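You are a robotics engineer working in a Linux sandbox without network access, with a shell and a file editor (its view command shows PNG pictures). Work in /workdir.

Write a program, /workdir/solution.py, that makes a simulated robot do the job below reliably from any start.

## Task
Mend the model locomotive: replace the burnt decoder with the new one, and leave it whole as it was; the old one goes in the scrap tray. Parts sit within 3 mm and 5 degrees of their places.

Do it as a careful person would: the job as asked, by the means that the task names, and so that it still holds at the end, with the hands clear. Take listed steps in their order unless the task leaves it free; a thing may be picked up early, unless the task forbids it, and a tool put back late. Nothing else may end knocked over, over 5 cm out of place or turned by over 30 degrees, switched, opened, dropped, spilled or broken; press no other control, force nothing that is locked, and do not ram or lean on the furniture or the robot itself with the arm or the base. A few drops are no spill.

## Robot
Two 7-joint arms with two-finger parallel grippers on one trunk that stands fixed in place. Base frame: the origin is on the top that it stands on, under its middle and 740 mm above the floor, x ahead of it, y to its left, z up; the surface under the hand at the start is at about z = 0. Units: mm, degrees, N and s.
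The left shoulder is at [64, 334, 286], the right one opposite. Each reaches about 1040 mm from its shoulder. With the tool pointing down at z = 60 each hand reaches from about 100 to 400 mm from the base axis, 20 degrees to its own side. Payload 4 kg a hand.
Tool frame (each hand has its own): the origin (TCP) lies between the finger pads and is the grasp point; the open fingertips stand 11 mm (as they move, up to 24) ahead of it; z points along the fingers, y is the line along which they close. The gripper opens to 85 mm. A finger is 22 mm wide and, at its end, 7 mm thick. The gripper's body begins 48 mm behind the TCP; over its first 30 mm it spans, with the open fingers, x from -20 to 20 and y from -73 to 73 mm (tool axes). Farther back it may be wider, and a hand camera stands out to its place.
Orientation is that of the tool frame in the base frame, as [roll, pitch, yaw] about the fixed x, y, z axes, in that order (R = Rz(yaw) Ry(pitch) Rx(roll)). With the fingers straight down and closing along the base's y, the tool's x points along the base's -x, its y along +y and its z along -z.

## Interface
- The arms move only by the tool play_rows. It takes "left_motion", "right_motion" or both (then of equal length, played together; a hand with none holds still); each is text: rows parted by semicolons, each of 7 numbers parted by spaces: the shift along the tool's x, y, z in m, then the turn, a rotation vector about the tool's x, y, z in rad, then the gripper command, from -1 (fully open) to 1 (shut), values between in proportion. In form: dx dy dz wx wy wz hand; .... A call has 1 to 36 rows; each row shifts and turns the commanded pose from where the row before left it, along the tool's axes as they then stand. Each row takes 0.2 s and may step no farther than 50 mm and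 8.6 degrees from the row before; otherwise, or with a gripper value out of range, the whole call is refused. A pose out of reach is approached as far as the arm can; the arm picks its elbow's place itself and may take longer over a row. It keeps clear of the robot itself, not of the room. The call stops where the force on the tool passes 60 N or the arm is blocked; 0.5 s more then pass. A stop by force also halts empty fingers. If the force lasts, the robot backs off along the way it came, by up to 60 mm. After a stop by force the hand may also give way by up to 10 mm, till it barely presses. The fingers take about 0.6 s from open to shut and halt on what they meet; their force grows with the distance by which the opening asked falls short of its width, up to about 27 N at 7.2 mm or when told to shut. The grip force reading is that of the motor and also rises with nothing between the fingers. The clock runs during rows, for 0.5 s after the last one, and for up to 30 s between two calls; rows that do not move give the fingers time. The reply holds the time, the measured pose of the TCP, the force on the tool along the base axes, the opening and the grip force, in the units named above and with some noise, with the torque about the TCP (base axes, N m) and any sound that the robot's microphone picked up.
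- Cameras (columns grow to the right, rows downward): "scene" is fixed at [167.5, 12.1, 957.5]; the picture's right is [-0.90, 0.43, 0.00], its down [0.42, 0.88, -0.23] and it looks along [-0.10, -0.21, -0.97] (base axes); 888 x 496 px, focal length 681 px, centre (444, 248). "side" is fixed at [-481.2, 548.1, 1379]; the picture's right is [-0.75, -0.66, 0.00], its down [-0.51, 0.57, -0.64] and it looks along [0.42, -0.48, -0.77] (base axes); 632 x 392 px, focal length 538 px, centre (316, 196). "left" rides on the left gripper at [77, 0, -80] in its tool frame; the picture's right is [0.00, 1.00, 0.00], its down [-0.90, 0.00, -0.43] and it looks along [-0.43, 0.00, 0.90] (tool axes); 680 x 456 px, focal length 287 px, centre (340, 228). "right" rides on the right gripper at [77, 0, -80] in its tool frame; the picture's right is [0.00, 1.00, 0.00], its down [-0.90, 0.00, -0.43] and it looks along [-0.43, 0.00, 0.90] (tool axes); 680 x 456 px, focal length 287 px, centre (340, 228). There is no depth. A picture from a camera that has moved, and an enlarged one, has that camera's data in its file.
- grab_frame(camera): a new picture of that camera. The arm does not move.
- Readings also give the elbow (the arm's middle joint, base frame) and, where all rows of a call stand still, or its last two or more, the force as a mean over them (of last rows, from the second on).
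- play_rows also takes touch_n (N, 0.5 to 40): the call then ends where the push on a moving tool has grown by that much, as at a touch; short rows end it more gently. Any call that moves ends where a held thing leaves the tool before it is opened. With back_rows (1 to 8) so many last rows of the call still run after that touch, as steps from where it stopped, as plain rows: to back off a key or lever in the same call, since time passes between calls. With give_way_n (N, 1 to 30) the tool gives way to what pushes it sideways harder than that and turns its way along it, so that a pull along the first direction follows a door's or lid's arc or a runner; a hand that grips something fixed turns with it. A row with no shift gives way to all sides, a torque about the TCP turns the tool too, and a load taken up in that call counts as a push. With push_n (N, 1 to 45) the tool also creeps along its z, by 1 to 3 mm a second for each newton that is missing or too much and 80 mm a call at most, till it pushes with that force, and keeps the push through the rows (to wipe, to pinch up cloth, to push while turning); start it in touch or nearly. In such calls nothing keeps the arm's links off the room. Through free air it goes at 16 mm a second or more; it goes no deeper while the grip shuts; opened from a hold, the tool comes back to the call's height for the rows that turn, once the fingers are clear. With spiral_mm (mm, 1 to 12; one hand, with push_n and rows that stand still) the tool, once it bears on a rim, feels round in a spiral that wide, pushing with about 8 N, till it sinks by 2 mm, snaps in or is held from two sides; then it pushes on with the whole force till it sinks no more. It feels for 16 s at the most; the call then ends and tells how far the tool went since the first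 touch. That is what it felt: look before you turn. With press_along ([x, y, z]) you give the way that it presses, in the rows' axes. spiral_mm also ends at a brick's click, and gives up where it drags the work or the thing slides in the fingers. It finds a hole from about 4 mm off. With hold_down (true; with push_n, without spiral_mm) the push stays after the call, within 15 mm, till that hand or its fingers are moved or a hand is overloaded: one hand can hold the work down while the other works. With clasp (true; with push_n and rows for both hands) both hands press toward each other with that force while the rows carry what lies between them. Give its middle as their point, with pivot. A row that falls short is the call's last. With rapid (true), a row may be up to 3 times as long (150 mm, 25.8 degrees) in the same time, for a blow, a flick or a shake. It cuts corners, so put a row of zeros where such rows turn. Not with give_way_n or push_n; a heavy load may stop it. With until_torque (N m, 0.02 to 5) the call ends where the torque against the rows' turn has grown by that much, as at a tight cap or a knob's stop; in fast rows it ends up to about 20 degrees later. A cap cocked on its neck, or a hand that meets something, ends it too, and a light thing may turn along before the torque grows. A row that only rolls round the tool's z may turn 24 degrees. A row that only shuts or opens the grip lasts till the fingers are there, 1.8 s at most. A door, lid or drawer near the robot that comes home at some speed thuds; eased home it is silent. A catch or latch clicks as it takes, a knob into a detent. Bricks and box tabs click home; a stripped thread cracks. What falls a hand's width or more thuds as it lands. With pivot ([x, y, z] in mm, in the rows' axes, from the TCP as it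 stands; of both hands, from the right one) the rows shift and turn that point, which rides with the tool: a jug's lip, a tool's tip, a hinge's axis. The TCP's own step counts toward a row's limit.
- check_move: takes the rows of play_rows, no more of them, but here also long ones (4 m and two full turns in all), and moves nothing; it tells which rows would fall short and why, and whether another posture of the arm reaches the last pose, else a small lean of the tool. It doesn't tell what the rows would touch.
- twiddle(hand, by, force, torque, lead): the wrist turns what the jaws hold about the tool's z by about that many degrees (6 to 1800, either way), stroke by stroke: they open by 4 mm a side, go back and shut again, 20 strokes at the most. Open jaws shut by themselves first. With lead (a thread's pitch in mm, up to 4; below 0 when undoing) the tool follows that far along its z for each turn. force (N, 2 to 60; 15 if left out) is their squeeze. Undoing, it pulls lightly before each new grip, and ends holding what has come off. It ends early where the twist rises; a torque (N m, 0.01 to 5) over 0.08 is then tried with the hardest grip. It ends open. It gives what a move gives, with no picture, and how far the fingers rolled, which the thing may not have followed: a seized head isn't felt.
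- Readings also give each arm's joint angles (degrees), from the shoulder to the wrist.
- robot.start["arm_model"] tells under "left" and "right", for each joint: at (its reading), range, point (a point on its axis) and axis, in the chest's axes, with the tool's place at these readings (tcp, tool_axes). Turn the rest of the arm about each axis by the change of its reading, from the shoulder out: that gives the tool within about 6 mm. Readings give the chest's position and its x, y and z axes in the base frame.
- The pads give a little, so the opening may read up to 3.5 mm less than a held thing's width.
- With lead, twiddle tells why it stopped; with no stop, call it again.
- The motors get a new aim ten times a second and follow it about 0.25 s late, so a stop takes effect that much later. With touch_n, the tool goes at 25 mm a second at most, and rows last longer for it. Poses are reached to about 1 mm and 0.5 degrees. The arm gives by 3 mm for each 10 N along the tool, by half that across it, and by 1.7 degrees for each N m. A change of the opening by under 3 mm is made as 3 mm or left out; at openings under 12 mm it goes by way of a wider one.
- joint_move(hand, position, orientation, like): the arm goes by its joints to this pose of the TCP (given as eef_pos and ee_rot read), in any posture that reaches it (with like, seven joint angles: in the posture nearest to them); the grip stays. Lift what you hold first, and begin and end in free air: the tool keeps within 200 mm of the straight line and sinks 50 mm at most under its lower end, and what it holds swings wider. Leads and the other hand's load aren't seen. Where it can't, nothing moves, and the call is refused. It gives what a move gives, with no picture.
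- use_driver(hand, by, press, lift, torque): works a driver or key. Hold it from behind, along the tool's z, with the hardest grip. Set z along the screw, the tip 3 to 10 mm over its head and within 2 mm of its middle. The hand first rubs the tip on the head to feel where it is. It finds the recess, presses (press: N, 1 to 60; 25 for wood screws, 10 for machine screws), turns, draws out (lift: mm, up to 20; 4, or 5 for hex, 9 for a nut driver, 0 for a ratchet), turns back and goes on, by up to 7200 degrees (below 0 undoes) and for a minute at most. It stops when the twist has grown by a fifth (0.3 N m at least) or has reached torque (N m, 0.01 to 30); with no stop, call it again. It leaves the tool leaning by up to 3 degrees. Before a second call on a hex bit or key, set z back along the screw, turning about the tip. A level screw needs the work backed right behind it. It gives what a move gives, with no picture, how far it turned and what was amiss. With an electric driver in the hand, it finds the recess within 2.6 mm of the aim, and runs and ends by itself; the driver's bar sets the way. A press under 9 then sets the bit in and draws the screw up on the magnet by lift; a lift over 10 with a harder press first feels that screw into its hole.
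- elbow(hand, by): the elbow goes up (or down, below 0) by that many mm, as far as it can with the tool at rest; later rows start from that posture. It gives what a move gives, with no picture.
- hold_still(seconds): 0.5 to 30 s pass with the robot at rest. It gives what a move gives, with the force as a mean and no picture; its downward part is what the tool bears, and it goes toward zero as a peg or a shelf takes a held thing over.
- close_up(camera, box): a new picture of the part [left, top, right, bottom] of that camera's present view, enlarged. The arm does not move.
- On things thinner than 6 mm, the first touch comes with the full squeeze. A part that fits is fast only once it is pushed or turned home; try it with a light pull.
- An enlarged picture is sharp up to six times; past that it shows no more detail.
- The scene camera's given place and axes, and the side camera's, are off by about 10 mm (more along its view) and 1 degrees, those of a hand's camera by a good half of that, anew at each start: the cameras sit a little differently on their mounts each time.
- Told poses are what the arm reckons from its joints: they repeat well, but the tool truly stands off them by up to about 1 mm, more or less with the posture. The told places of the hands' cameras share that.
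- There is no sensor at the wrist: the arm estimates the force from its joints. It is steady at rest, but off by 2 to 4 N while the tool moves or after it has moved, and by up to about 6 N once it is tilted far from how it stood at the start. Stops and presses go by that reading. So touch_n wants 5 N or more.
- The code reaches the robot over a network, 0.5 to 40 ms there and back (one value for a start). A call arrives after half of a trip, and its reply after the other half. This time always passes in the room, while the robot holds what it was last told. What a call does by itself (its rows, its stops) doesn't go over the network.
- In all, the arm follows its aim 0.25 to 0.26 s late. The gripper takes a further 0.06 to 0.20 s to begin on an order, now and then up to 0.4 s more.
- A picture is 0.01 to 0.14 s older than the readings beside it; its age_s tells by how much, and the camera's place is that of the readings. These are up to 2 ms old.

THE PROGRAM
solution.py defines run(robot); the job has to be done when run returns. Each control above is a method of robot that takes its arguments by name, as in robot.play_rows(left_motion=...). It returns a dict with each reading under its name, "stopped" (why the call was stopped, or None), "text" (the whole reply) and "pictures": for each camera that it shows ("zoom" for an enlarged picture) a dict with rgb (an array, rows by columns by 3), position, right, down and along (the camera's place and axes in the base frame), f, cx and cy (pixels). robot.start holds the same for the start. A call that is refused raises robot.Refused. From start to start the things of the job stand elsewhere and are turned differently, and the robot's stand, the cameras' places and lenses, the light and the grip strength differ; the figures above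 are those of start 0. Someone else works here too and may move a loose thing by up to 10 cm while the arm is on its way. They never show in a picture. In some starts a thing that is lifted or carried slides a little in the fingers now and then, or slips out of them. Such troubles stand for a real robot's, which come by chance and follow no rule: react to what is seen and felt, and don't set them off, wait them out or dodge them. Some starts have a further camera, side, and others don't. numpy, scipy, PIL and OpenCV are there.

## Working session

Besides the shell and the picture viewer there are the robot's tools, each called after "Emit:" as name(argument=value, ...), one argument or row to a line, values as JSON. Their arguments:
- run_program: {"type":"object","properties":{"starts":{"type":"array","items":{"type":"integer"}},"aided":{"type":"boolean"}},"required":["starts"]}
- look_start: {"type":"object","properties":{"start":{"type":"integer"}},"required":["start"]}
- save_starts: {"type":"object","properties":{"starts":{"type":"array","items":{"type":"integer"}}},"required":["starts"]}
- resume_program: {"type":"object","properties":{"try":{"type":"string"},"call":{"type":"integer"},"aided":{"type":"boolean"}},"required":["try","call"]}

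Start 0 reads:
time_s: 0.0
left_eef_pos: [452.6, -79.8, 320.4]
left_ee_rot: [-180.0, 0.0, -180.0]
left_wrist_force: [0.0, 0.0, 0.0]
left_torque: [0.0, 0.0, 0.0]
left_gripper_width: 85.1
left_gripper_force: 0.0
left_joint angles: [41.6, 37.6, -10.4, 51.2, 6.3, 91.7, 130.3]
left_elbow: [255.1, 164.2, 619.9]
right_eef_pos: [283.2, -361.9, 318.4]
right_ee_rot: [180.0, 0.0, 179.9]
right_wrist_force: [0.0, 0.0, 0.0]
right_torque: [0.0, 0.0, 0.0]
right_gripper_width: 85.1
right_gripper_force: 0.0
right_joint angles: [-96.7, -28.2, -52.4, 112.8, -22.0, 85.7, -130.3]
right_elbow: [76.0, -127.0, 654.0]
chest position: [0.0, 0.1, 285.9]
chest axes: [[1.0, -0.0004, 0.0], [0.0004, 1.0, 0.0], [0.0, 0.0, 1.0]]
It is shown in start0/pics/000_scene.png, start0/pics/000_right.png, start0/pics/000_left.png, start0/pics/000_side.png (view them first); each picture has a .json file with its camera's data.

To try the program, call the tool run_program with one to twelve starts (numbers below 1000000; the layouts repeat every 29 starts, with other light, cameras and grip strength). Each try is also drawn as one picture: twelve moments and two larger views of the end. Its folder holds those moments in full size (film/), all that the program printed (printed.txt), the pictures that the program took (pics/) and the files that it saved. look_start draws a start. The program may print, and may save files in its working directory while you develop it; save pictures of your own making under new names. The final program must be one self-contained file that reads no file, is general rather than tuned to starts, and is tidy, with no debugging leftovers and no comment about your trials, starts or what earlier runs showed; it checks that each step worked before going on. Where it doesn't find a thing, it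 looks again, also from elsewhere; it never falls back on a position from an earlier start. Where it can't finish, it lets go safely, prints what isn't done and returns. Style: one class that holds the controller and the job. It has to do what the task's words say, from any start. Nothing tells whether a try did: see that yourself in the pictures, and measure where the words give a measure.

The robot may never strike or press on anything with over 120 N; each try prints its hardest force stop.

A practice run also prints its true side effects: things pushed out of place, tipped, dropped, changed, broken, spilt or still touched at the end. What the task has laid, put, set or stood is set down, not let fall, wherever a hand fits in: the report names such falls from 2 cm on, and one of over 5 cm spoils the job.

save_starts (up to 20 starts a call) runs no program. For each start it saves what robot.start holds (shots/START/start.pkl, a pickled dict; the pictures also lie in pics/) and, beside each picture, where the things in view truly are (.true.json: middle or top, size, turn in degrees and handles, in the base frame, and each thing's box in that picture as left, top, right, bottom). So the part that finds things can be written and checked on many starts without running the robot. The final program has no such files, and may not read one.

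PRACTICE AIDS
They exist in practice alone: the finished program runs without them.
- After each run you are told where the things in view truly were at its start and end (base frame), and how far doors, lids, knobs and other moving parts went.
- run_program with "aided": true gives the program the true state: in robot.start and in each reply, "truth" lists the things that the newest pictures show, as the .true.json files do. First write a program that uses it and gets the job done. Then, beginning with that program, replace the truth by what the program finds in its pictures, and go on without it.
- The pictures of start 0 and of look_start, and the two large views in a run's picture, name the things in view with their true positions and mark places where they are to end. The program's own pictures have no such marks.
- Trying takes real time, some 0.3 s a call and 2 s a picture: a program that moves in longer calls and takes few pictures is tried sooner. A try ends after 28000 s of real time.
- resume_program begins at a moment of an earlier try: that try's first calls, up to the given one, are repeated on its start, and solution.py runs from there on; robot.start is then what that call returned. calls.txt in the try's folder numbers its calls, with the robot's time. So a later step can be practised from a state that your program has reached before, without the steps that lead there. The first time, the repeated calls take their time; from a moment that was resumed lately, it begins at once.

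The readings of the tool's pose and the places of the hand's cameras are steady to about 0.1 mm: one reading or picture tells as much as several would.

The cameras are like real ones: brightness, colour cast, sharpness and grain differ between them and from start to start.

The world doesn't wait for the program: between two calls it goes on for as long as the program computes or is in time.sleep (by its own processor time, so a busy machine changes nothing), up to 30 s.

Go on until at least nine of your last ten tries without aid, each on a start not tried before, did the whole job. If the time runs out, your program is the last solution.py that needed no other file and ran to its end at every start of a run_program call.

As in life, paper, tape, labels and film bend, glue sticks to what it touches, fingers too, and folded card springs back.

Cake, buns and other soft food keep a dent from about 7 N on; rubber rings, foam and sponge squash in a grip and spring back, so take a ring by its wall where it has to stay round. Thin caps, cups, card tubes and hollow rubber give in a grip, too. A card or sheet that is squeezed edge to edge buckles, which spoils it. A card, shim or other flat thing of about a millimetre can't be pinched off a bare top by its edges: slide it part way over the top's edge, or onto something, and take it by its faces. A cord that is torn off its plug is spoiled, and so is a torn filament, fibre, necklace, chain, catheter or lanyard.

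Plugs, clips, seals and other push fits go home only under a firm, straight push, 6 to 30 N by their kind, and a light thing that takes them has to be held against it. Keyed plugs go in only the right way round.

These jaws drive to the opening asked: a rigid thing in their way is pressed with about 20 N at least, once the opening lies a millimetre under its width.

```bash
cd /workdir; ls -laR . | head -50; for f in start0/pics/*.json; do echo $f; cat $f; echo; done; nproc; python3 -V
```

```text
.:
total 16
drwxr-xr-x  4 agent agent 4096 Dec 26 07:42 .
drwxr-xr-x 22 root  root  4096 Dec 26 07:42 ..
drwxr-xr-x  2 agent agent 4096 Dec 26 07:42 pics
drwxr-xr-x  3 agent agent 4096 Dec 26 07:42 start0

./pics:
total 8
drwxr-xr-x 2 agent agent 4096 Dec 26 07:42 .
drwxr-xr-x 4 agent agent 4096 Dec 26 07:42 ..

./start0:
total 12
drwxr-xr-x 3 agent agent 4096 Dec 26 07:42 .
drwxr-xr-x 4 agent agent 4096 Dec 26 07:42 ..
drwxr-xr-x 2 agent agent 4096 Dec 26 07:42 pics

./start0/pics:
total 1808
drwxr-xr-x 2 agent agent   4096 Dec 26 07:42 .
drwxr-xr-x 3 agent agent   4096 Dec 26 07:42 ..
-rw-r--r-- 1 agent agent    194 Jan  1  1970 000_left.json
-rw-r--r-- 1 agent agent 408473 Jan  1  1970 000_left.png
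-rw-r--r-- 1 agent agent    195 Jan  1  1970 000_right.json
-rw-r--r-- 1 agent agent 354270 Jan  1  1970 000_right.png
-rw-r--r-- 1 agent agent    194 Jan  1  1970 000_scene.json
-rw-r--r-- 1 agent agent 660553 Jan  1  1970 000_scene.png
-rw-r--r-- 1 agent agent    197 Jan  1  1970 000_side.json
-rw-r--r-- 1 agent agent 396931 Jan  1  1970 000_side.png
start0/pics/000_left.json
{"position": [376.3, -80.1, 400.5], "right": [0.0015, 1.0, -0.0014], "down": [0.9033, -0.0006, 0.4291], "along": [0.4291, -0.0018, -0.9033], "f": 286.6, "cx": 340.0, "cy": 228.0, "age_s": 0.021}
start0/pics/000_right.json
{"position": [207.3, -361.9, 398.3], "right": [0.0031, 1.0, -0.0006], "down": [0.9031, -0.0025, 0.4295], "along": [0.4295, -0.0019, -0.9031], "f": 286.6, "cx": 340.0, "cy": 228.0, "age_s": 0.024}
start0/pics/000_scene.json
{"position": [167.5, 12.1, 957.5], "right": [-0.9008, 0.4342, 0.0], "down": [0.4221, 0.8758, -0.2339], "along": [-0.1016, -0.2107, -0.9723], "f": 681.4, "cx": 444.0, "cy": 248.0, "age_s": 0.088}
start0/pics/000_side.json
{"position": [-481.2, 548.1, 1379.0], "right": [-0.7496, -0.6619, 0.0], "down": [-0.5074, 0.5746, -0.6421], "along": [0.425, -0.4813, -0.7666], "f": 538.5, "cx": 316.0, "cy": 196.0, "age_s": 0.046}
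2
Python 3.13.15
```

View /workdir/start0/pics/000_scene.png

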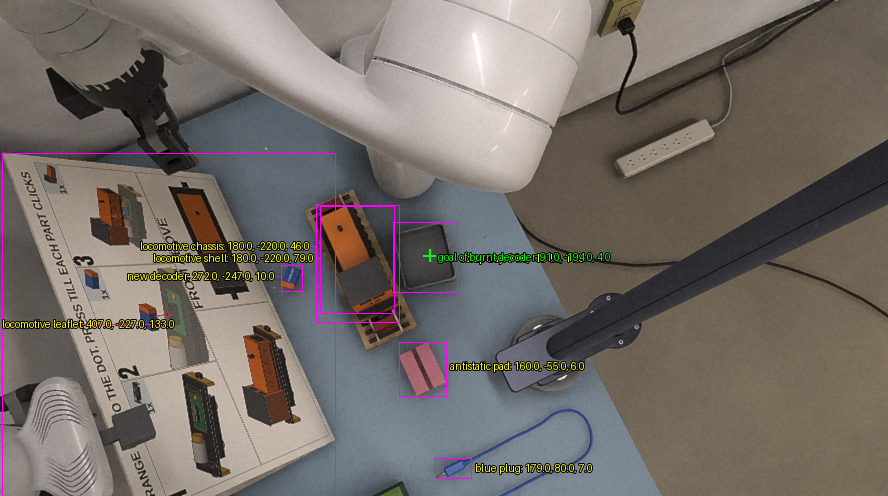

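View /workdir/start0/pics/000_right.png

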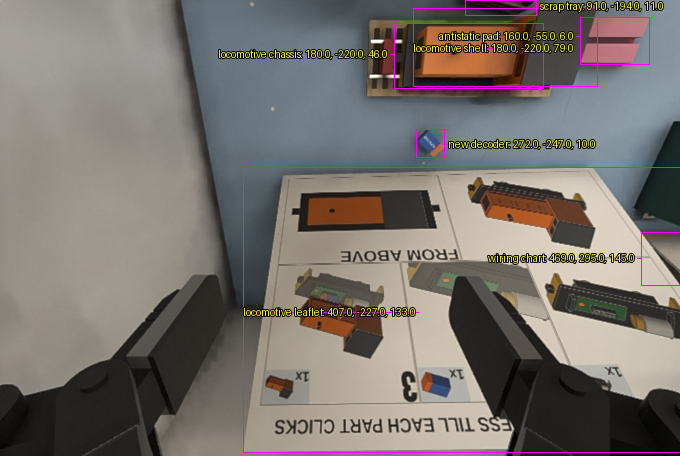

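View /workdir/start0/pics/000_left.png

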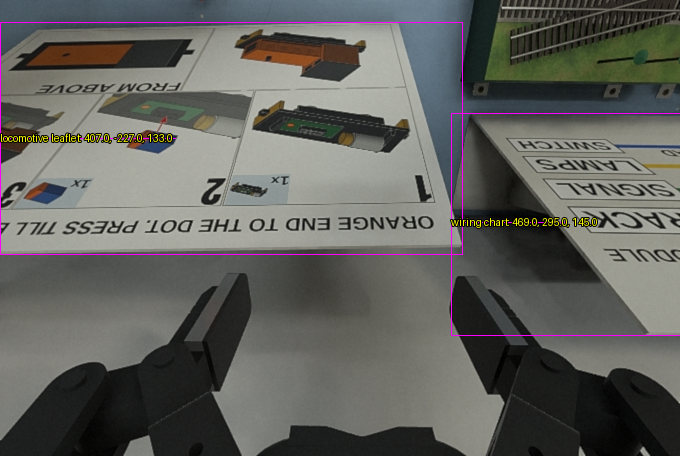

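View /workdir/start0/pics/000_side.png

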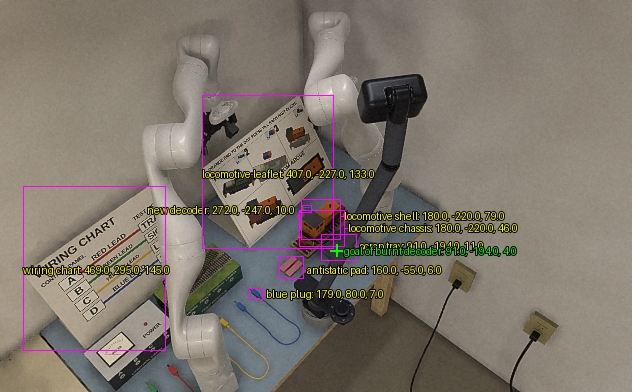

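Emit:
save_starts(
  starts=[0,1,2,3,4,5,6,7,8,9,10,11,12,13,14,15,16,17,18,19],
)

```text
shots/0: start.pkl, pics/000_scene.true.json, pics/000_right.true.json, pics/000_left.true.json, pics/000_side.true.json
shots/1: start.pkl, pics/000_scene.true.json, pics/000_right.true.json, pics/000_left.true.json, pics/000_side.true.json
shots/2: start.pkl, pics/000_scene.true.json, pics/000_right.true.json, pics/000_left.true.json, pics/000_side.true.json
shots/3: start.pkl, pics/000_scene.true.json, pics/000_right.true.json, pics/000_left.true.json, pics/000_side.true.json
shots/4: start.pkl, pics/000_scene.true.json, pics/000_right.true.json, pics/000_left.true.json, pics/000_side.true.json
shots/5: start.pkl, pics/000_scene.true.json, pics/000_right.true.json, pics/000_left.true.json, pics/000_side.true.json
shots/6: start.pkl, pics/000_scene.true.json, pics/000_right.true.json, pics/000_left.true.json, pics/000_side.true.json
shots/7: start.pkl, pics/000_scene.true.json, pics/000_right.true.json, pics/000_left.true.json, pics/000_side.true.json
shots/8: start.pkl, pics/000_scene.true.json, pics/000_right.true.json, pics/000_left.true.json, pics/000_side.true.json
shots/9: start.pkl, pics/000_scene.true.json, pics/000_right.true.json, pics/000_left.true.json, pics/000_side.true.json
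shots/10: start.pkl, pics/000_scene.true.json, pics/000_right.true.json, pics/000_left.true.json, pics/000_side.true.json
shots/11: start.pkl, pics/000_scene.true.json, pics/000_right.true.json, pics/000_left.true.json, pics/000_side.true.json
shots/12: start.pkl, pics/000_scene.true.json, pics/000_right.true.json, pics/000_left.true.json, pics/000_side.true.json
shots/13: start.pkl, pics/000_scene.true.json, pics/000_right.true.json, pics/000_left.true.json, pics/000_side.true.json
shots/14: start.pkl, pics/000_scene.true.json, pics/000_right.true.json, pics/000_left.true.json, pics/000_side.true.json
shots/15: start.pkl, pics/000_scene.true.json, pics/000_right.true.json, pics/000_left.true.json, pics/000_side.true.json
shots/16: start.pkl, pics/000_scene.true.json, pics/000_right.true.json, pics/000_left.true.json, pics/000_side.true.json
shots/17: start.pkl, pics/000_scene.true.json, pics/000_right.true.json, pics/000_left.true.json, pics/000_side.true.json
shots/18: start.pkl, pics/000_scene.true.json, pics/000_right.true.json, pics/000_left.true.json, pics/000_side.true.json
shots/19: start.pkl, pics/000_scene.true.json, pics/000_right.true.json, pics/000_left.true.json, pics/000_side.true.json
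```

Emit:
save_starts(
  starts=[20,21,22,23,24,25,26,27,28],
)

```text
shots/20: start.pkl, pics/000_scene.true.json, pics/000_right.true.json, pics/000_left.true.json, pics/000_side.true.json
shots/21: start.pkl, pics/000_scene.true.json, pics/000_right.true.json, pics/000_left.true.json, pics/000_side.true.json
shots/22: start.pkl, pics/000_scene.true.json, pics/000_right.true.json, pics/000_left.true.json, pics/000_side.true.json
shots/23: start.pkl, pics/000_scene.true.json, pics/000_right.true.json, pics/000_left.true.json, pics/000_side.true.json
shots/24: start.pkl, pics/000_scene.true.json, pics/000_right.true.json, pics/000_left.true.json, pics/000_side.true.json
shots/25: start.pkl, pics/000_scene.true.json, pics/000_right.true.json, pics/000_left.true.json, pics/000_side.true.json
shots/26: start.pkl, pics/000_scene.true.json, pics/000_right.true.json, pics/000_left.true.json, pics/000_side.true.json
shots/27: start.pkl, pics/000_scene.true.json, pics/000_right.true.json, pics/000_left.true.json, pics/000_side.true.json
shots/28: start.pkl, pics/000_scene.true.json, pics/000_right.true.json, pics/000_left.true.json, pics/000_side.true.json
```

```bash
cd /workdir; ls shots/0 shots/0/pics; cat shots/0/pics/000_scene.true.json; echo; python3 -c "
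import pickle
d=pickle.load(open('shots/0/start.pkl','rb'))
for k,v in d.items():
    if k=='pictures':
        for c,p in v.items(): print(c,{a:(b if a!='rgb' else b.shape) for a,b in p.items()})
    else: print(k,repr(v))
"
```

```text
shots/0:
pics
start.pkl

shots/0/pics:
000_left.json
000_left.png
000_left.true.json
000_right.json
000_right.png
000_right.true.json
000_scene.json
000_scene.png
000_scene.true.json
000_side.json
000_side.png
000_side.true.json
{"time_s": 0.0, "things": [{"name": "new decoder", "centre": [272.0, -247.0, 10.0], "size": [30.0, 18.0, 20.0], "yaw": 47.0, "tilt": 0, "foot_top_z": [0.0, 20.0], "box": [281, 265, 302, 291]}, {"name": "locomotive shell", "centre": [180.0, -220.0, 79.0], "size": [131.0, 56.0, 57.0], "yaw": -90.0, "tilt": 0, "foot_top_z": [51.0, 108.0], "box": [320, 206, 394, 313]}, {"name": "scrap", "top": [91.0, -194.0, 4.0], "size": [79.0, 69.0], "yaw": 78.0}, {"name": "locomotive leaflet", "centre": [407.0, -227.0, 133.0], "size": [420.0, 193.0, 265.0], "yaw": -88.0, "tilt": 0, "foot_top_z": [0.0, 265.0], "box": [2, 153, 335, 496]}, {"name": "locomotive chassis", "centre": [180.0, -220.0, 46.0], "size": [167.0, 56.0, 54.0], "yaw": -90.0, "tilt": 0, "foot_top_z": [19.0, 73.0], "box": [316, 205, 399, 322]}, {"name": "scrap tray", "centre": [91.0, -194.0, 11.0], "size": [85.0, 75.0, 22.0], "yaw": 78.0, "tilt": 0, "foot_top_z": [0.0, 22.0], "box": [393, 222, 457, 292]}, {"name": "antistatic pad", "centre": [160.0, -55.0, 6.0], "size": [60.0, 44.0, 12.0], "yaw": -90.0, "tilt": 0, "foot_top_z": [0.0, 12.0], "box": [399, 342, 446, 396]}, {"name": "wiring chart", "centre": [469.0, 295.0, 145.0], "size": [420.0, 136.0, 290.0], "yaw": -90.0, "tilt": 0, "foot_top_z": [0.0, 290.0]}, {"name": "blue plug", "centre": [179.0, 80.0, 7.0], "size":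 [13.0, 13.0, 51.0], "yaw": -90.0, "tilt": 90, "foot_top_z": [0.0, 13.0], "box": [435, 458, 471, 478]}]}
stopped None
text 'time_s: 0.0\nleft_eef_pos: [452.6, -79.8, 320.4]\nleft_ee_rot: [-180.0, 0.0, -180.0]\nleft_wrist_force: [0.0, 0.0, 0.0]\nleft_torque: [0.0, 0.0, 0.0]\nleft_gripper_width: 85.1\nleft_gripper_force: 0.0\nleft_joint angles: [41.6, 37.6, -10.4, 51.2, 6.3, 91.7, 130.3]\nleft_elbow: [255.1, 164.2, 619.9]\nright_eef_pos: [283.2, -361.9, 318.4]\nright_ee_rot: [180.0, 0.0, 179.9]\nright_wrist_force: [0.0, 0.0, 0.0]\nright_torque: [0.0, 0.0, 0.0]\nright_gripper_width: 85.1\nright_gripper_force: 0.0\nright_joint angles: [-96.7, -28.2, -52.4, 112.8, -22.0, 85.7, -130.3]\nright_elbow: [76.0, -127.0, 654.0]\nchest position: [0.0, 0.1, 285.9]\nchest axes: [[1.0, -0.0004, 0.0], [0.0004, 1.0, 0.0], [0.0, 0.0, 1.0]]'
time_s 0.0
left_eef_pos [452.6, -79.8, 320.4]
left_ee_rot [-180.0, 0.0, -180.0]
left_wrist_force [0.0, 0.0, 0.0]
left_torque [0.0, 0.0, 0.0]
left_gripper_width 85.1
left_gripper_force 0.0
left_joint angles [41.6, 37.6, -10.4, 51.2, 6.3, 91.7, 130.3]
left_elbow [255.1, 164.2, 619.9]
right_eef_pos [283.2, -361.9, 318.4]
right_ee_rot [180.0, 0.0, 179.9]
right_wrist_force [0.0, 0.0, 0.0]
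right_torque [0.0, 0.0, 0.0]
right_gripper_width 85.1
right_gripper_force 0.0
right_joint angles [-96.7, -28.2, -52.4, 112.8, -22.0, 85.7, -130.3]
right_elbow [76.0, -127.0, 654.0]
chest position [0.0, 0.1, 285.9]
chest axes [[1.0, -0.0004, 0.0], [0.0004, 1.0, 0.0], [0.0, 0.0, 1.0]]
scene {'position': array([167.5,  12.1, 957.5]), 'right': array([-0.9008,  0.4342,  0.    ]), 'down': array([ 0.4221,  0.8758, -0.2339]), 'along': array([-0.1016, -0.2107, -0.9723]), 'f': 681.4, 'cx': 444.0, 'cy': 248.0, 'age_s': 0.088, 'rgb': (496, 888, 3)}
right {'position': array([ 207.3, -361.9,  398.3]), 'right': array([ 3.1e-03,  1.0e+00, -6.0e-04]), 'down': array([ 0.9031, -0.0025,  0.4295]), 'along': array([ 0.4295, -0.0019, -0.9031]), 'f': 286.6, 'cx': 340.0, 'cy': 228.0, 'age_s': 0.024, 'rgb': (456, 680, 3)}
left {'position': array([376.3, -80.1, 400.5]), 'right': array([ 0.0015,  1.    , -0.0014]), 'down': array([ 9.033e-01, -6.000e-04,  4.291e-01]), 'along': array([ 0.4291, -0.0018, -0.9033]), 'f': 286.6, 'cx': 340.0, 'cy': 228.0, 'age_s': 0.021, 'rgb': (456, 680, 3)}
side {'position': array([-481.2,  548.1, 1379. ]), 'right': array([-0.7496, -0.6619,  0.    ]), 'down': array([-0.5074,  0.5746, -0.6421]), 'along': array([ 0.425 , -0.4813, -0.7666]), 'f': 538.5, 'cx': 316.0, 'cy': 196.0, 'age_s': 0.046, 'rgb': (392, 632, 3)}
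arm_model {'left': {'at': [41.61, 37.56, -10.39, 51.22, 6.27, 91.68, 130.27], 'range': [[-175.0, 175.0], [-126.0, 126.0], [-175.0, 175.0], [2.0, 145.0], [-175.0, 175.0], [-117.0, 117.0], [-175.0, 175.0]], 'point': [[60.0, 330.0, -128.3], [63.6, 334.0, 0.0], [163.7, 253.6, 166.8], [254.7, 164.4, 334.3], [384.7, 1.4, 341.1], [453.0, -79.4, 344.1], [452.8, -79.6, 176.7]], 'axis': [[0.0, 0.0, -1.0], [0.664, 0.7477, 0.0], [0.4558, -0.4047, 0.7928], [0.76, 0.6405, -0.1099], [0.6466, -0.7623, 0.0291], [0.7626, 0.6469, -0.0007], [-0.0007, -0.0003, -1.0]], 'slides': [False, False, False, False, False, False, False], 'tcp': [452.7, -79.6, 34.6], 'tool_axes': [[-1.0, -0.0006, 0.0007], [-0.0006, 1.0, -0.0003], [-0.0007, -0.0003, -1.0]]}, 'right': {'at': [-96.75, -28.19, -52.36, 112.82, -22.03, 85.68, -130.35], 'range': [[-175.0, 175.0], [-126.0, 126.0], [-175.0, 175.0], [2.0, 145.0], [-175.0, 175.0], [-117.0, 117.0], [-175.0, 175.0]], 'point': [[60.0, -330.0, -128.3], [54.7, -329.4, 0.0], [60.0, -229.9, 185.5], [76.1, -127.3, 368.5], [214.9, -281.8, 350.3], [283.3, -362.3, 342.2], [283.4, -362.1, 174.8]], 'axis': [[0.0, 0.0, 1.0], [0.9931, -0.1175, 0.0], [-0.0555, -0.4691, -0.8814], [0.6885, 0.6213, -0.374], [-0.6449, 0.7605, 0.076], [0.7627, 0.6468, 0.0], [0.0004, -0.0004, 1.0]], 'slides': [False, False, False, False, False, False, False], 'tcp': [283.4, -362.0, 32.7], 'tool_axes': [[-1.0, 0.0009, 0.0004], [0.0009, 1.0, 0.0004], [-0.0004, 0.0004, -1.0]]}}
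```

```bash
cd /workdir; cat > summ.py <<'E'
import json,glob,pickle,numpy as np
for s in range(29):
    T={}
    for f in glob.glob(f'shots/{s}/pics/*.true.json'):
        for t in json.load(open(f))['things']: T[t['name']]=t
    d=pickle.load(open(f'shots/{s}/start.pkl','rb'))
    print(s,list(d['pictures']),d['left_eef_pos'],d['left_ee_rot'],d['right_eef_pos'],d['right_ee_rot'],d['chest position'], d['pictures']['scene']['position'], d['pictures']['scene']['rgb'].shape, d['pictures']['scene']['f'],d['pictures']['right']['rgb'].shape, d['pictures']['right']['f'])
    for n in ['locomotive shell','locomotive chassis','new decoder','scrap tray','antistatic pad','locomotive leaflet']:
        t=T.get(n)
        if t: print('    ',n,t['centre'],t['size'],t['yaw'],t['foot_top_z'])
        else: print('    ',n,None)
    print('    ',[k for k in T if k not in ['locomotive shell','locomotive chassis','new decoder','scrap tray','antistatic pad','locomotive leaflet']])
E
python3 summ.py
```

```text
0 ['scene', 'right', 'left', 'side'] [452.6, -79.8, 320.4] [-180.0, 0.0, -180.0] [283.2, -361.9, 318.4] [180.0, 0.0, 179.9] [0.0, 0.1, 285.9] [167.5  12.1 957.5] (496, 888, 3) 681.4 (456, 680, 3) 286.6
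     locomotive shell [180.0, -220.0, 79.0] [131.0, 56.0, 57.0] -90.0 [51.0, 108.0]
     locomotive chassis [180.0, -220.0, 46.0] [167.0, 56.0, 54.0] -90.0 [19.0, 73.0]
     new decoder [272.0, -247.0, 10.0] [30.0, 18.0, 20.0] 47.0 [0.0, 20.0]
     scrap tray [91.0, -194.0, 11.0] [85.0, 75.0, 22.0] 78.0 [0.0, 22.0]
     antistatic pad [160.0, -55.0, 6.0] [60.0, 44.0, 12.0] -90.0 [0.0, 12.0]
     locomotive leaflet [407.0, -227.0, 133.0] [420.0, 193.0, 265.0] -88.0 [0.0, 265.0]
     ['scrap', 'wiring chart', 'blue plug']
1 ['scene', 'right', 'left', 'side'] [459.2, -19.1, 382.4] [180.0, 0.0, -180.0] [436.2, -450.8, 292.2] [180.0, 0.0, 179.9] [-0.1, 0.0, 285.8] [ 121.8  -91.6 1032.8] (496, 888, 3) 681.4 (456, 680, 3) 286.6
     locomotive shell [180.0, -220.0, 79.0] [131.0, 56.0, 57.0] -90.0 [51.0, 108.0]
     locomotive chassis [180.0, -220.0, 46.0] [167.0, 56.0, 54.0] -90.0 [19.0, 73.0]
     new decoder [127.0, 38.0, 10.0] [30.0, 18.0, 20.0] -121.0 [0.0, 20.0]
     scrap tray None
     antistatic pad None
     locomotive leaflet [380.0, -165.0, 133.0] [420.0, 193.0, 265.0] -80.0 [0.0, 265.0]
     ['scrap', 'wiring chart']
2 ['scene', 'right', 'left', 'side'] [455.9, -59.3, 382.4] [-180.0, 0.0, -180.0] [300.7, -452.5, 363.3] [-180.0, 0.0, -180.0] [-0.0, 0.1, 285.8] [-140.1 -134.2  995.5] (496, 888, 3) 657.9 (456, 680, 3) 286.6
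     locomotive shell [180.0, -220.0, 79.0] [131.0, 56.0, 57.0] -90.0 [51.0, 108.0]
     locomotive chassis [180.0, -220.0, 46.0] [167.0, 56.0, 54.0] -90.0 [19.0, 73.0]
     new decoder [249.0, -224.0, 10.0] [30.0, 18.0, 20.0] 11.0 [0.0, 20.0]
     scrap tray None
     antistatic pad None
     locomotive leaflet [397.0, -226.0, 133.0] [420.0, 193.0, 265.0] -90.0 [0.0, 265.0]
     ['scrap']
3 ['scene', 'right', 'left', 'side'] [459.7, -13.4, 360.4] [-180.0, 0.0, 180.0] [256.5, -381.9, 341.1] [179.9, -0.1, -179.8] [0.0, 0.0, 285.7] [ 226.4 -143.3 1035.9] (496, 888, 3) 681.4 (456, 680, 3) 286.6
     locomotive shell [180.0, -219.0, 79.0] [131.0, 56.0, 57.0] -90.0 [51.0, 108.0]
     locomotive chassis [180.0, -220.0, 46.0] [167.0, 56.0, 54.0] -90.0 [19.0, 73.0]
     new decoder [257.0, -24.0, 10.0] [30.0, 18.0, 20.0] 34.0 [0.0, 20.0]
     scrap tray [81.0, -152.0, 11.0] [85.0, 75.0, 22.0] -1.0 [0.0, 22.0]
     antistatic pad None
     locomotive leaflet [406.0, -279.0, 133.0] [420.0, 193.0, 265.0] -83.0 [0.0, 265.0]
     ['scrap', 'wiring chart']
4 ['scene', 'right', 'left', 'side'] [455.6, -63.8, 373.3] [-180.0, 0.0, -180.0] [350.1, -462.2, 319.1] [179.9, 0.1, -179.9] [0.2, 0.1, 285.7] [-170.4 -140.1  973.6] (496, 888, 3) 620.5 (456, 680, 3) 286.6
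     locomotive shell [180.0, -220.0, 79.0] [131.0, 56.0, 57.0] -90.0 [51.0, 108.0]
     locomotive chassis [180.0, -220.0, 46.0] [167.0, 56.0, 54.0] -90.0 [19.0, 73.0]
     new decoder [280.0, -278.0, 10.0] [30.0, 18.0, 20.0] 179.0 [0.0, 20.0]
     scrap tray None
     antistatic pad None
     locomotive leaflet [429.0, -170.0, 133.0] [420.0, 193.0, 265.0] -90.0 [0.0, 265.0]
     ['scrap']
5 ['scene', 'right', 'left', 'side'] [456.5, -54.7, 382.1] [180.0, 0.0, -180.0] [274.2, -369.5, 288.3] [180.0, 0.0, 179.9] [0.0, -0.1, 285.8] [ 43.8  85.5 975.2] (496, 888, 3) 681.4 (456, 680, 3) 286.6
     locomotive shell [180.0, -220.0, 79.0] [131.0, 56.0, 57.0] -90.0 [51.0, 108.0]
     locomotive chassis [180.0, -220.0, 46.0] [167.0, 56.0, 54.0] -90.0 [19.0, 73.0]
     new decoder [228.0, -9.0, 10.0] [30.0, 18.0, 20.0] 64.0 [0.0, 20.0]
     scrap tray [63.0, -155.0, 11.0] [85.0, 75.0, 22.0] -120.0 [0.0, 22.0]
     antistatic pad [160.0, -55.0, 6.0] [60.0, 44.0, 12.0] -90.0 [0.0, 12.0]
     locomotive leaflet [387.0, -288.0, 133.0] [420.0, 193.0, 265.0] -95.0 [0.0, 265.0]
     ['scrap', 'wiring chart']
6 ['scene', 'right', 'left', 'side'] [459.8, -7.4, 382.5] [-180.0, 0.0, -180.0] [293.1, -457.6, 377.6] [-179.9, 0.0, 179.9] [0.0, -0.2, 285.6] [-308.  -311.1 1344. ] (496, 888, 3) 649.9 (456, 680, 3) 286.6
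     locomotive shell [180.0, -220.0, 79.0] [131.0, 56.0, 57.0] -90.0 [51.0, 108.0]
     locomotive chassis [180.0, -220.0, 46.0] [167.0, 56.0, 54.0] -90.0 [19.0, 73.0]
     new decoder [41.0, -241.0, 10.0] [30.0, 18.0, 20.0] 47.0 [0.0, 20.0]
     scrap tray None
     antistatic pad None
     locomotive leaflet [411.0, -259.0, 133.0] [420.0, 193.0, 265.0] -86.0 [0.0, 265.0]
     ['scrap', 'wiring chart']
7 ['scene', 'right', 'left', 'side'] [453.9, -72.1, 382.3] [180.0, 0.0, 179.9] [336.1, -427.3, 370.1] [-180.0, 0.1, -180.0] [0.1, -0.1, 285.7] [-162.4 -112.9  961.7] (496, 888, 3) 455.6 (456, 680, 3) 286.6
     locomotive shell [180.0, -220.0, 79.0] [131.0, 56.0, 57.0] -90.0 [51.0, 108.0]
     locomotive chassis [180.0, -220.0, 46.0] [167.0, 56.0, 54.0] -90.0 [19.0, 73.0]
     new decoder [179.0, 19.0, 10.0] [30.0, 18.0, 20.0] -151.0 [0.0, 20.0]
     scrap tray None
     antistatic pad None
     locomotive leaflet [331.0, -276.0, 133.0] [420.0, 193.0, 265.0] -90.0 [0.0, 265.0]
     ['scrap']
8 ['scene', 'right', 'left', 'side'] [459.4, -10.3, 382.3] [-180.0, 0.0, 179.9] [290.4, -357.5, 301.9] [179.9, 0.2, 179.9] [-0.0, -0.1, 285.8] [ 378.3   69.9 1346. ] (496, 888, 3) 681.4 (456, 680, 3) 286.6
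     locomotive shell [180.0, -220.0, 79.0] [131.0, 56.0, 57.0] -90.0 [51.0, 108.0]
     locomotive chassis [180.0, -220.0, 46.0] [167.0, 56.0, 54.0] -90.0 [19.0, 73.0]
     new decoder [245.0, -342.0, 10.0] [30.0, 18.0, 20.0] -95.0 [0.0, 20.0]
     scrap tray [72.0, -115.0, 11.0] [85.0, 75.0, 22.0] 13.0 [0.0, 22.0]
     antistatic pad [160.0, -55.0, 6.0] [60.0, 44.0, 12.0] -90.0 [0.0, 12.0]
     locomotive leaflet [418.0, -267.0, 133.0] [420.0, 193.0, 265.0] -86.0 [0.0, 265.0]
     ['scrap', 'wiring chart']
9 ['scene', 'right', 'left', 'side'] [453.9, -70.8, 382.5] [180.0, 0.0, 179.9] [341.1, -422.8, 377.4] [-180.0, -0.1, 179.9] [-0.1, 0.1, 285.8] [  59.8 -161.6 1028.3] (496, 888, 3) 413.3 (456, 680, 3) 286.6
     locomotive shell [180.0, -220.0, 79.0] [131.0, 56.0, 57.0] -90.0 [51.0, 108.0]
     locomotive chassis [180.0, -220.0, 46.0] [167.0, 56.0, 54.0] -90.0 [19.0, 73.0]
     new decoder [255.0, -52.0, 10.0] [30.0, 18.0, 20.0] -145.0 [0.0, 20.0]
     scrap tray None
     antistatic pad None
     locomotive leaflet [405.0, -237.0, 133.0] [420.0, 193.0, 265.0] -94.0 [0.0, 265.0]
     ['scrap']
10 ['scene', 'right', 'left', 'side'] [456.8, -49.4, 382.3] [180.0, -0.1, 180.0] [414.7, -470.9, 381.3] [-179.9, 0.0, 179.9] [-0.2, 0.0, 285.8] [-344.1 -318.6 1319.6] (496, 888, 3) 681.4 (456, 680, 3) 286.6
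     locomotive shell [180.0, -220.0, 79.0] [131.0, 56.0, 57.0] -90.0 [51.0, 108.0]
     locomotive chassis None
     new decoder [47.0, -76.0, 10.0] [30.0, 18.0, 20.0] -96.0 [0.0, 20.0]
     scrap tray None
     antistatic pad None
     locomotive leaflet [373.0, -280.0, 133.0] [420.0, 193.0, 265.0] -88.0 [0.0, 265.0]
     ['scrap', 'wiring chart']
11 ['scene', 'right', 'left', 'side'] [453.7, -73.9, 382.5] [-180.0, 0.0, -180.0] [254.6, -382.7, 312.8] [179.9, 0.0, -180.0] [0.2, 0.0, 285.8] [ 196.4 -143.5 1023.1] (496, 888, 3) 681.4 (456, 680, 3) 286.6
     locomotive shell [180.0, -219.0, 79.0] [131.0, 56.0, 57.0] -90.0 [51.0, 108.0]
     locomotive chassis [180.0, -220.0, 46.0] [167.0, 56.0, 54.0] -90.0 [19.0, 73.0]
     new decoder [229.0, -81.0, 10.0] [30.0, 18.0, 20.0] -14.0 [0.0, 20.0]
     scrap tray [87.0, -166.0, 11.0] [85.0, 75.0, 22.0] -66.0 [0.0, 22.0]
     antistatic pad None
     locomotive leaflet [408.0, -266.0, 133.0] [420.0, 193.0, 265.0] -83.0 [0.0, 265.0]
     ['scrap']
12 ['scene', 'right', 'left', 'side'] [459.4, -14.5, 381.7] [180.0, -0.1, 179.9] [417.7, -466.9, 367.3] [-180.0, 0.0, -180.0] [-0.0, 0.1, 285.7] [-121.8 -222.6 1387.5] (496, 888, 3) 641.1 (456, 680, 3) 286.6
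     locomotive shell [180.0, -220.0, 79.0] [131.0, 56.0, 57.0] -90.0 [51.0, 108.0]
     locomotive chassis None
     new decoder [202.0, -92.0, 10.0] [30.0, 18.0, 20.0] -51.0 [0.0, 20.0]
     scrap tray None
     antistatic pad None
     locomotive leaflet [359.0, -312.0, 133.0] [420.0, 193.0, 265.0] -89.0 [0.0, 265.0]
     ['scrap', 'wiring chart']
13 ['scene', 'right', 'left', 'side'] [456.0, -58.5, 382.5] [-180.0, 0.0, 180.0] [282.7, -362.5, 353.6] [179.9, 0.1, -180.0] [-0.1, -0.1, 285.9] [ 212.1  -61.1 1018.1] (496, 888, 3) 681.4 (456, 680, 3) 286.6
     locomotive shell [180.0, -219.0, 79.0] [131.0, 56.0, 57.0] -90.0 [51.0, 108.0]
     locomotive chassis [180.0, -220.0, 46.0] [167.0, 56.0, 54.0] -90.0 [19.0, 73.0]
     new decoder [254.0, -288.0, 10.0] [30.0, 18.0, 20.0] 112.0 [0.0, 20.0]
     scrap tray None
     antistatic pad None
     locomotive leaflet [415.0, -275.0, 133.0] [420.0, 193.0, 265.0] -93.0 [0.0, 265.0]
     ['scrap']
14 ['scene', 'right', 'left', 'side'] [458.3, -38.0, 366.0] [180.0, 0.0, -180.0] [427.2, -459.3, 379.4] [180.0, 0.0, 180.0] [-0.1, 0.3, 285.8] [ 272.1 -148.2 1042.4] (496, 888, 3) 670.2 (456, 680, 3) 286.6
     locomotive shell [180.0, -220.0, 79.0] [131.0, 56.0, 57.0] -90.0 [51.0, 108.0]
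     locomotive chassis None
     new decoder [42.0, -239.0, 10.0] [30.0, 18.0, 20.0] 141.0 [0.0, 20.0]
     scrap tray None
     antistatic pad None
     locomotive leaflet [381.0, -215.0, 133.0] [420.0, 193.0, 265.0] -87.0 [0.0, 265.0]
     ['scrap', 'wiring chart']
15 ['scene', 'right', 'left', 'side'] [459.8, -3.4, 367.7] [180.0, 0.0, -180.0] [401.3, -438.2, 297.5] [-180.0, 0.0, 179.9] [-0.1, 0.0, 286.0] [ 185.2   26.6 1017.7] (496, 888, 3) 681.4 (456, 680, 3) 286.6
     locomotive shell [180.0, -220.0, 79.0] [131.0, 56.0, 57.0] -90.0 [51.0, 108.0]
     locomotive chassis [180.0, -220.0, 46.0] [167.0, 56.0, 54.0] -90.0 [19.0, 73.0]
     new decoder [98.0, -66.0, 10.0] [30.0, 18.0, 20.0] 88.0 [0.0, 20.0]
     scrap tray None
     antistatic pad None
     locomotive leaflet [406.0, -173.0, 133.0] [420.0, 193.0, 265.0] -89.0 [0.0, 265.0]
     ['scrap', 'wiring chart']
16 ['scene', 'right', 'left', 'side'] [458.5, -39.5, 364.7] [-180.0, 0.0, 180.0] [288.7, -358.1, 294.1] [-180.0, 0.0, 179.9] [-0.1, 0.2, 286.0] [102.  104.  968.6] (496, 888, 3) 681.4 (456, 680, 3) 286.6
     locomotive shell [180.0, -220.0, 79.0] [131.0, 56.0, 57.0] -90.0 [51.0, 108.0]
     locomotive chassis [180.0, -220.0, 46.0] [167.0, 56.0, 54.0] -90.0 [19.0, 73.0]
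     new decoder [134.0, -8.0, 8.0] [30.0, 18.0, 20.0] -116.0 [-5.0, 22.0]
     scrap tray [66.0, -175.0, 11.0] [85.0, 75.0, 22.0] -88.0 [0.0, 22.0]
     antistatic pad [176.0, -34.0, 6.0] [60.0, 44.0, 12.0] -76.0 [0.0, 12.0]
     locomotive leaflet [355.0, -241.0, 133.0] [420.0, 193.0, 265.0] -98.0 [0.0, 265.0]
     ['scrap', 'wiring chart']
17 ['scene', 'right', 'left', 'side'] [457.2, -51.4, 367.1] [-180.0, 0.0, 180.0] [368.5, -450.0, 349.3] [-180.0, 0.0, -180.0] [0.1, -0.0, 285.8] [-124.8  -77.1  985.1] (496, 888, 3) 500.8 (456, 680, 3) 286.6
     locomotive shell [180.0, -220.0, 79.0] [131.0, 56.0, 57.0] -90.0 [51.0, 108.0]
     locomotive chassis [180.0, -220.0, 46.0] [167.0, 56.0, 54.0] -90.0 [19.0, 73.0]
     new decoder [257.0, -197.0, 10.0] [30.0, 18.0, 20.0] -23.0 [0.0, 20.0]
     scrap tray None
     antistatic pad None
     locomotive leaflet [400.0, -289.0, 133.0] [420.0, 193.0, 265.0] -88.0 [0.0, 265.0]
     ['scrap', 'wiring chart']
18 ['scene', 'right', 'left', 'side'] [459.7, -18.6, 382.3] [180.0, 0.0, 180.0] [297.1, -455.0, 284.1] [-180.0, 0.0, 179.9] [0.0, -0.0, 285.7] [ 229.1   -1.5 1022.4] (496, 888, 3) 681.4 (456, 680, 3) 286.6
     locomotive shell [180.0, -220.0, 79.0] [131.0, 56.0, 57.0] -90.0 [51.0, 108.0]
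     locomotive chassis [180.0, -220.0, 46.0] [167.0, 56.0, 54.0] -90.0 [19.0, 73.0]
     new decoder [244.0, -43.0, 10.0] [30.0, 18.0, 20.0] -99.0 [0.0, 20.0]
     scrap tray None
     antistatic pad None
     locomotive leaflet [412.0, -281.0, 133.0] [420.0, 193.0, 265.0] -86.0 [0.0, 265.0]
     ['scrap', 'wiring chart']
19 ['scene', 'right', 'left', 'side'] [458.5, -37.2, 382.4] [180.0, 0.0, -180.0] [411.7, -472.8, 378.2] [-180.0, 0.0, -180.0] [-0.0, -0.0, 285.8] [ -66.5 -305.9 1023.2] (496, 888, 3) 445.9 (456, 680, 3) 286.6
     locomotive shell [180.0, -220.0, 79.0] [131.0, 56.0, 57.0] -90.0 [51.0, 108.0]
     locomotive chassis None
     new decoder [151.0, -94.0, 15.0] [30.0, 18.0, 20.0] 57.0 [5.0, 25.0]
     scrap tray None
     antistatic pad None
     locomotive leaflet [403.0, -279.0, 133.0] [420.0, 193.0, 265.0] -85.0 [0.0, 265.0]
     ['scrap', 'wiring chart']
20 ['scene', 'right', 'left', 'side'] [459.5, -18.6, 377.8] [179.9, -0.1, -180.0] [267.3, -373.8, 290.6] [-179.9, -0.1, -179.9] [-0.1, -0.2, 285.7] [  4.6  42.2 990.2] (496, 888, 3) 681.4 (456, 680, 3) 286.6
     locomotive shell [180.0, -219.0, 79.0] [131.0, 56.0, 57.0] -90.0 [51.0, 108.0]
     locomotive chassis [180.0, -220.0, 46.0] [167.0, 56.0, 54.0] -90.0 [19.0, 73.0]
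     new decoder [220.0, -34.0, 10.0] [30.0, 18.0, 20.0] -7.0 [0.0, 20.0]
     scrap tray [80.0, -215.0, 11.0] [85.0, 75.0, 22.0] -22.0 [0.0, 22.0]
     antistatic pad [160.0, -55.0, 6.0] [60.0, 44.0, 12.0] -90.0 [0.0, 12.0]
     locomotive leaflet [405.0, -231.0, 133.0] [420.0, 193.0, 265.0] -82.0 [0.0, 265.0]
     ['scrap', 'wiring chart']
21 ['scene', 'right', 'left', 'side'] [459.0, -33.5, 382.0] [-180.0, 0.1, 179.9] [429.8, -457.7, 289.7] [180.0, 0.1, 179.9] [-0.0, -0.0, 285.8] [-132.2 -118.7 1007.2] (496, 888, 3) 634.9 (456, 680, 3) 286.6
     locomotive shell [180.0, -220.0, 79.0] [131.0, 56.0, 57.0] -90.0 [51.0, 108.0]
     locomotive chassis [180.0, -220.0, 46.0] [167.0, 56.0, 54.0] -90.0 [19.0, 73.0]
     new decoder [236.0, -132.0, 10.0] [30.0, 18.0, 20.0] 66.0 [0.0, 20.0]
     scrap tray None
     antistatic pad None
     locomotive leaflet [407.0, -174.0, 133.0] [420.0, 193.0, 265.0] -86.0 [0.0, 265.0]
     ['scrap', 'wiring chart']
22 ['scene', 'right', 'left', 'side'] [453.4, -77.0, 338.6] [-179.9, 0.1, 179.9] [300.3, -348.2, 328.5] [179.9, 0.0, 179.9] [0.1, -0.1, 285.9] [150.2 101.5 944.3] (496, 888, 3) 681.4 (456, 680, 3) 286.6
     locomotive shell [180.0, -220.0, 79.0] [131.0, 56.0, 57.0] -90.0 [51.0, 108.0]
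     locomotive chassis [180.0, -220.0, 46.0] [167.0, 56.0, 54.0] -90.0 [19.0, 73.0]
     new decoder [258.0, -261.0, 10.0] [30.0, 18.0, 20.0] -153.0 [0.0, 20.0]
     scrap tray None
     antistatic pad [160.0, -55.0, 6.0] [60.0, 44.0, 12.0] -90.0 [0.0, 12.0]
     locomotive leaflet [415.0, -234.0, 133.0] [420.0, 193.0, 265.0] -95.0 [0.0, 265.0]
     ['scrap', 'wiring chart']
23 ['scene', 'right', 'left', 'side'] [459.3, -7.9, 374.7] [-180.0, -0.1, 180.0] [410.9, -455.2, 376.4] [-179.9, 0.1, -180.0] [0.2, 0.0, 285.9] [  85.5    2.3 1025.9] (496, 888, 3) 656.3 (456, 680, 3) 286.6
     locomotive shell [180.0, -220.0, 79.0] [131.0, 56.0, 57.0] -90.0 [51.0, 108.0]
     locomotive chassis None
     new decoder [226.0, -75.0, 10.0] [30.0, 18.0, 20.0] -133.0 [0.0, 20.0]
     scrap tray None
     antistatic pad None
     locomotive leaflet [386.0, -172.0, 133.0] [420.0, 193.0, 265.0] -89.0 [0.0, 265.0]
     ['scrap', 'wiring chart']
24 ['scene', 'right', 'left', 'side'] [454.7, -67.7, 381.4] [180.0, -0.1, -180.0] [262.5, -377.4, 366.3] [180.0, 0.0, 180.0] [0.1, 0.1, 285.7] [ 184.4  -36.8 1361.8] (496, 888, 3) 681.4 (456, 680, 3) 286.6
     locomotive shell [180.0, -219.0, 79.0] [131.0, 56.0, 57.0] -90.0 [51.0, 108.0]
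     locomotive chassis [180.0, -220.0, 46.0] [167.0, 56.0, 54.0] -90.0 [19.0, 73.0]
     new decoder [86.0, -48.0, 10.0] [30.0, 18.0, 20.0] -37.0 [0.0, 20.0]
     scrap tray None
     antistatic pad None
     locomotive leaflet [343.0, -166.0, 133.0] [420.0, 193.0, 265.0] -89.0 [0.0, 265.0]
     ['scrap']
25 ['scene', 'right', 'left', 'side'] [451.5, -86.5, 329.5] [180.0, 0.0, -180.0] [434.9, -451.5, 297.4] [179.9, 0.0, 179.9] [-0.0, -0.0, 286.0] [ -71.8 -167.6  967.3] (496, 888, 3) 601.2 (456, 680, 3) 286.6
     locomotive shell [180.0, -220.0, 79.0] [131.0, 56.0, 57.0] -90.0 [51.0, 108.0]
     locomotive chassis [180.0, -220.0, 46.0] [167.0, 56.0, 54.0] -90.0 [19.0, 73.0]
     new decoder [250.0, -215.0, 10.0] [30.0, 18.0, 20.0] -155.0 [0.0, 20.0]
     scrap tray None
     antistatic pad [160.0, -55.0, 6.0] [60.0, 44.0, 12.0] -90.0 [0.0, 12.0]
     locomotive leaflet [398.0, -195.0, 133.0] [420.0, 193.0, 265.0] -92.0 [0.0, 265.0]
     ['scrap', 'wiring chart']
26 ['scene', 'right', 'left', 'side'] [453.4, -78.1, 367.7] [-179.9, 0.0, -180.0] [262.1, -377.5, 348.6] [180.0, 0.0, 180.0] [-0.1, 0.1, 285.6] [ 97.   40.1 970. ] (496, 888, 3) 681.4 (456, 680, 3) 286.6
     locomotive shell [180.0, -219.0, 79.0] [131.0, 56.0, 57.0] -90.0 [51.0, 108.0]
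     locomotive chassis [180.0, -220.0, 46.0] [167.0, 56.0, 54.0] -90.0 [19.0, 73.0]
     new decoder [260.0, -33.0, 10.0] [30.0, 18.0, 20.0] -150.0 [0.0, 20.0]
     scrap tray [83.0, -209.0, 11.0] [85.0, 75.0, 22.0] -54.0 [0.0, 22.0]
     antistatic pad None
     locomotive leaflet [386.0, -294.0, 133.0] [420.0, 193.0, 265.0] -94.0 [0.0, 265.0]
     ['scrap']
27 ['scene', 'right', 'left', 'side'] [455.3, -64.7, 382.3] [180.0, 0.0, 180.0] [410.8, -473.3, 314.3] [180.0, 0.0, 179.9] [0.0, 0.1, 286.0] [  39.6 -198.3 1037.9] (496, 888, 3) 446.5 (456, 680, 3) 286.6
     locomotive shell [180.0, -220.0, 79.0] [131.0, 56.0, 57.0] -90.0 [51.0, 108.0]
     locomotive chassis [180.0, -220.0, 46.0] [167.0, 56.0, 54.0] -90.0 [19.0, 73.0]
     new decoder [214.0, -71.0, 10.0] [30.0, 18.0, 20.0] -116.0 [0.0, 20.0]
     scrap tray None
     antistatic pad None
     locomotive leaflet [390.0, -240.0, 133.0] [420.0, 193.0, 265.0] -84.0 [0.0, 265.0]
     ['scrap']
28 ['scene', 'right', 'left', 'side'] [459.4, -17.2, 364.2] [180.0, 0.0, -180.0] [350.6, -415.2, 343.4] [-180.0, 0.0, 180.0] [-0.2, -0.0, 285.7] [327.3 -66.5 994.7] (496, 888, 3) 681.4 (456, 680, 3) 286.6
     locomotive shell [180.0, -220.0, 79.0] [131.0, 56.0, 57.0] -90.0 [51.0, 108.0]
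     locomotive chassis [180.0, -220.0, 46.0] [167.0, 56.0, 54.0] -90.0 [19.0, 73.0]
     new decoder [162.0, 26.0, 10.0] [30.0, 18.0, 20.0] -159.0 [0.0, 20.0]
     scrap tray None
     antistatic pad None
     locomotive leaflet [345.0, -223.0, 133.0] [420.0, 193.0, 265.0] -95.0 [0.0, 265.0]
     ['scrap', 'wiring chart']
```

```bash
cd /workdir; mkdir -p v; python3 -c "
import pickle,cv2,numpy as np
for g in range(3):
    ims=[]
    for s in range(g*10,min(29,g*10+10)):
        d=pickle.load(open(f'shots/{s}/start.pkl','rb'))
        im=cv2.resize(d['pictures']['scene']['rgb'][:,:,::-1],(666,372),interpolation=cv2.INTER_AREA).copy()
        cv2.putText(im,str(s),(5,25),0,1,(0,255,255),2)
        ims.append(im)
    while len(ims)<12: ims.append(ims[0]*0)
    cv2.imwrite(f'v/sc{g}.png',np.vstack([np.hstack(ims[i:i+3]) for i in range(0,12,3)]))
"
```

```text
(no output)
```

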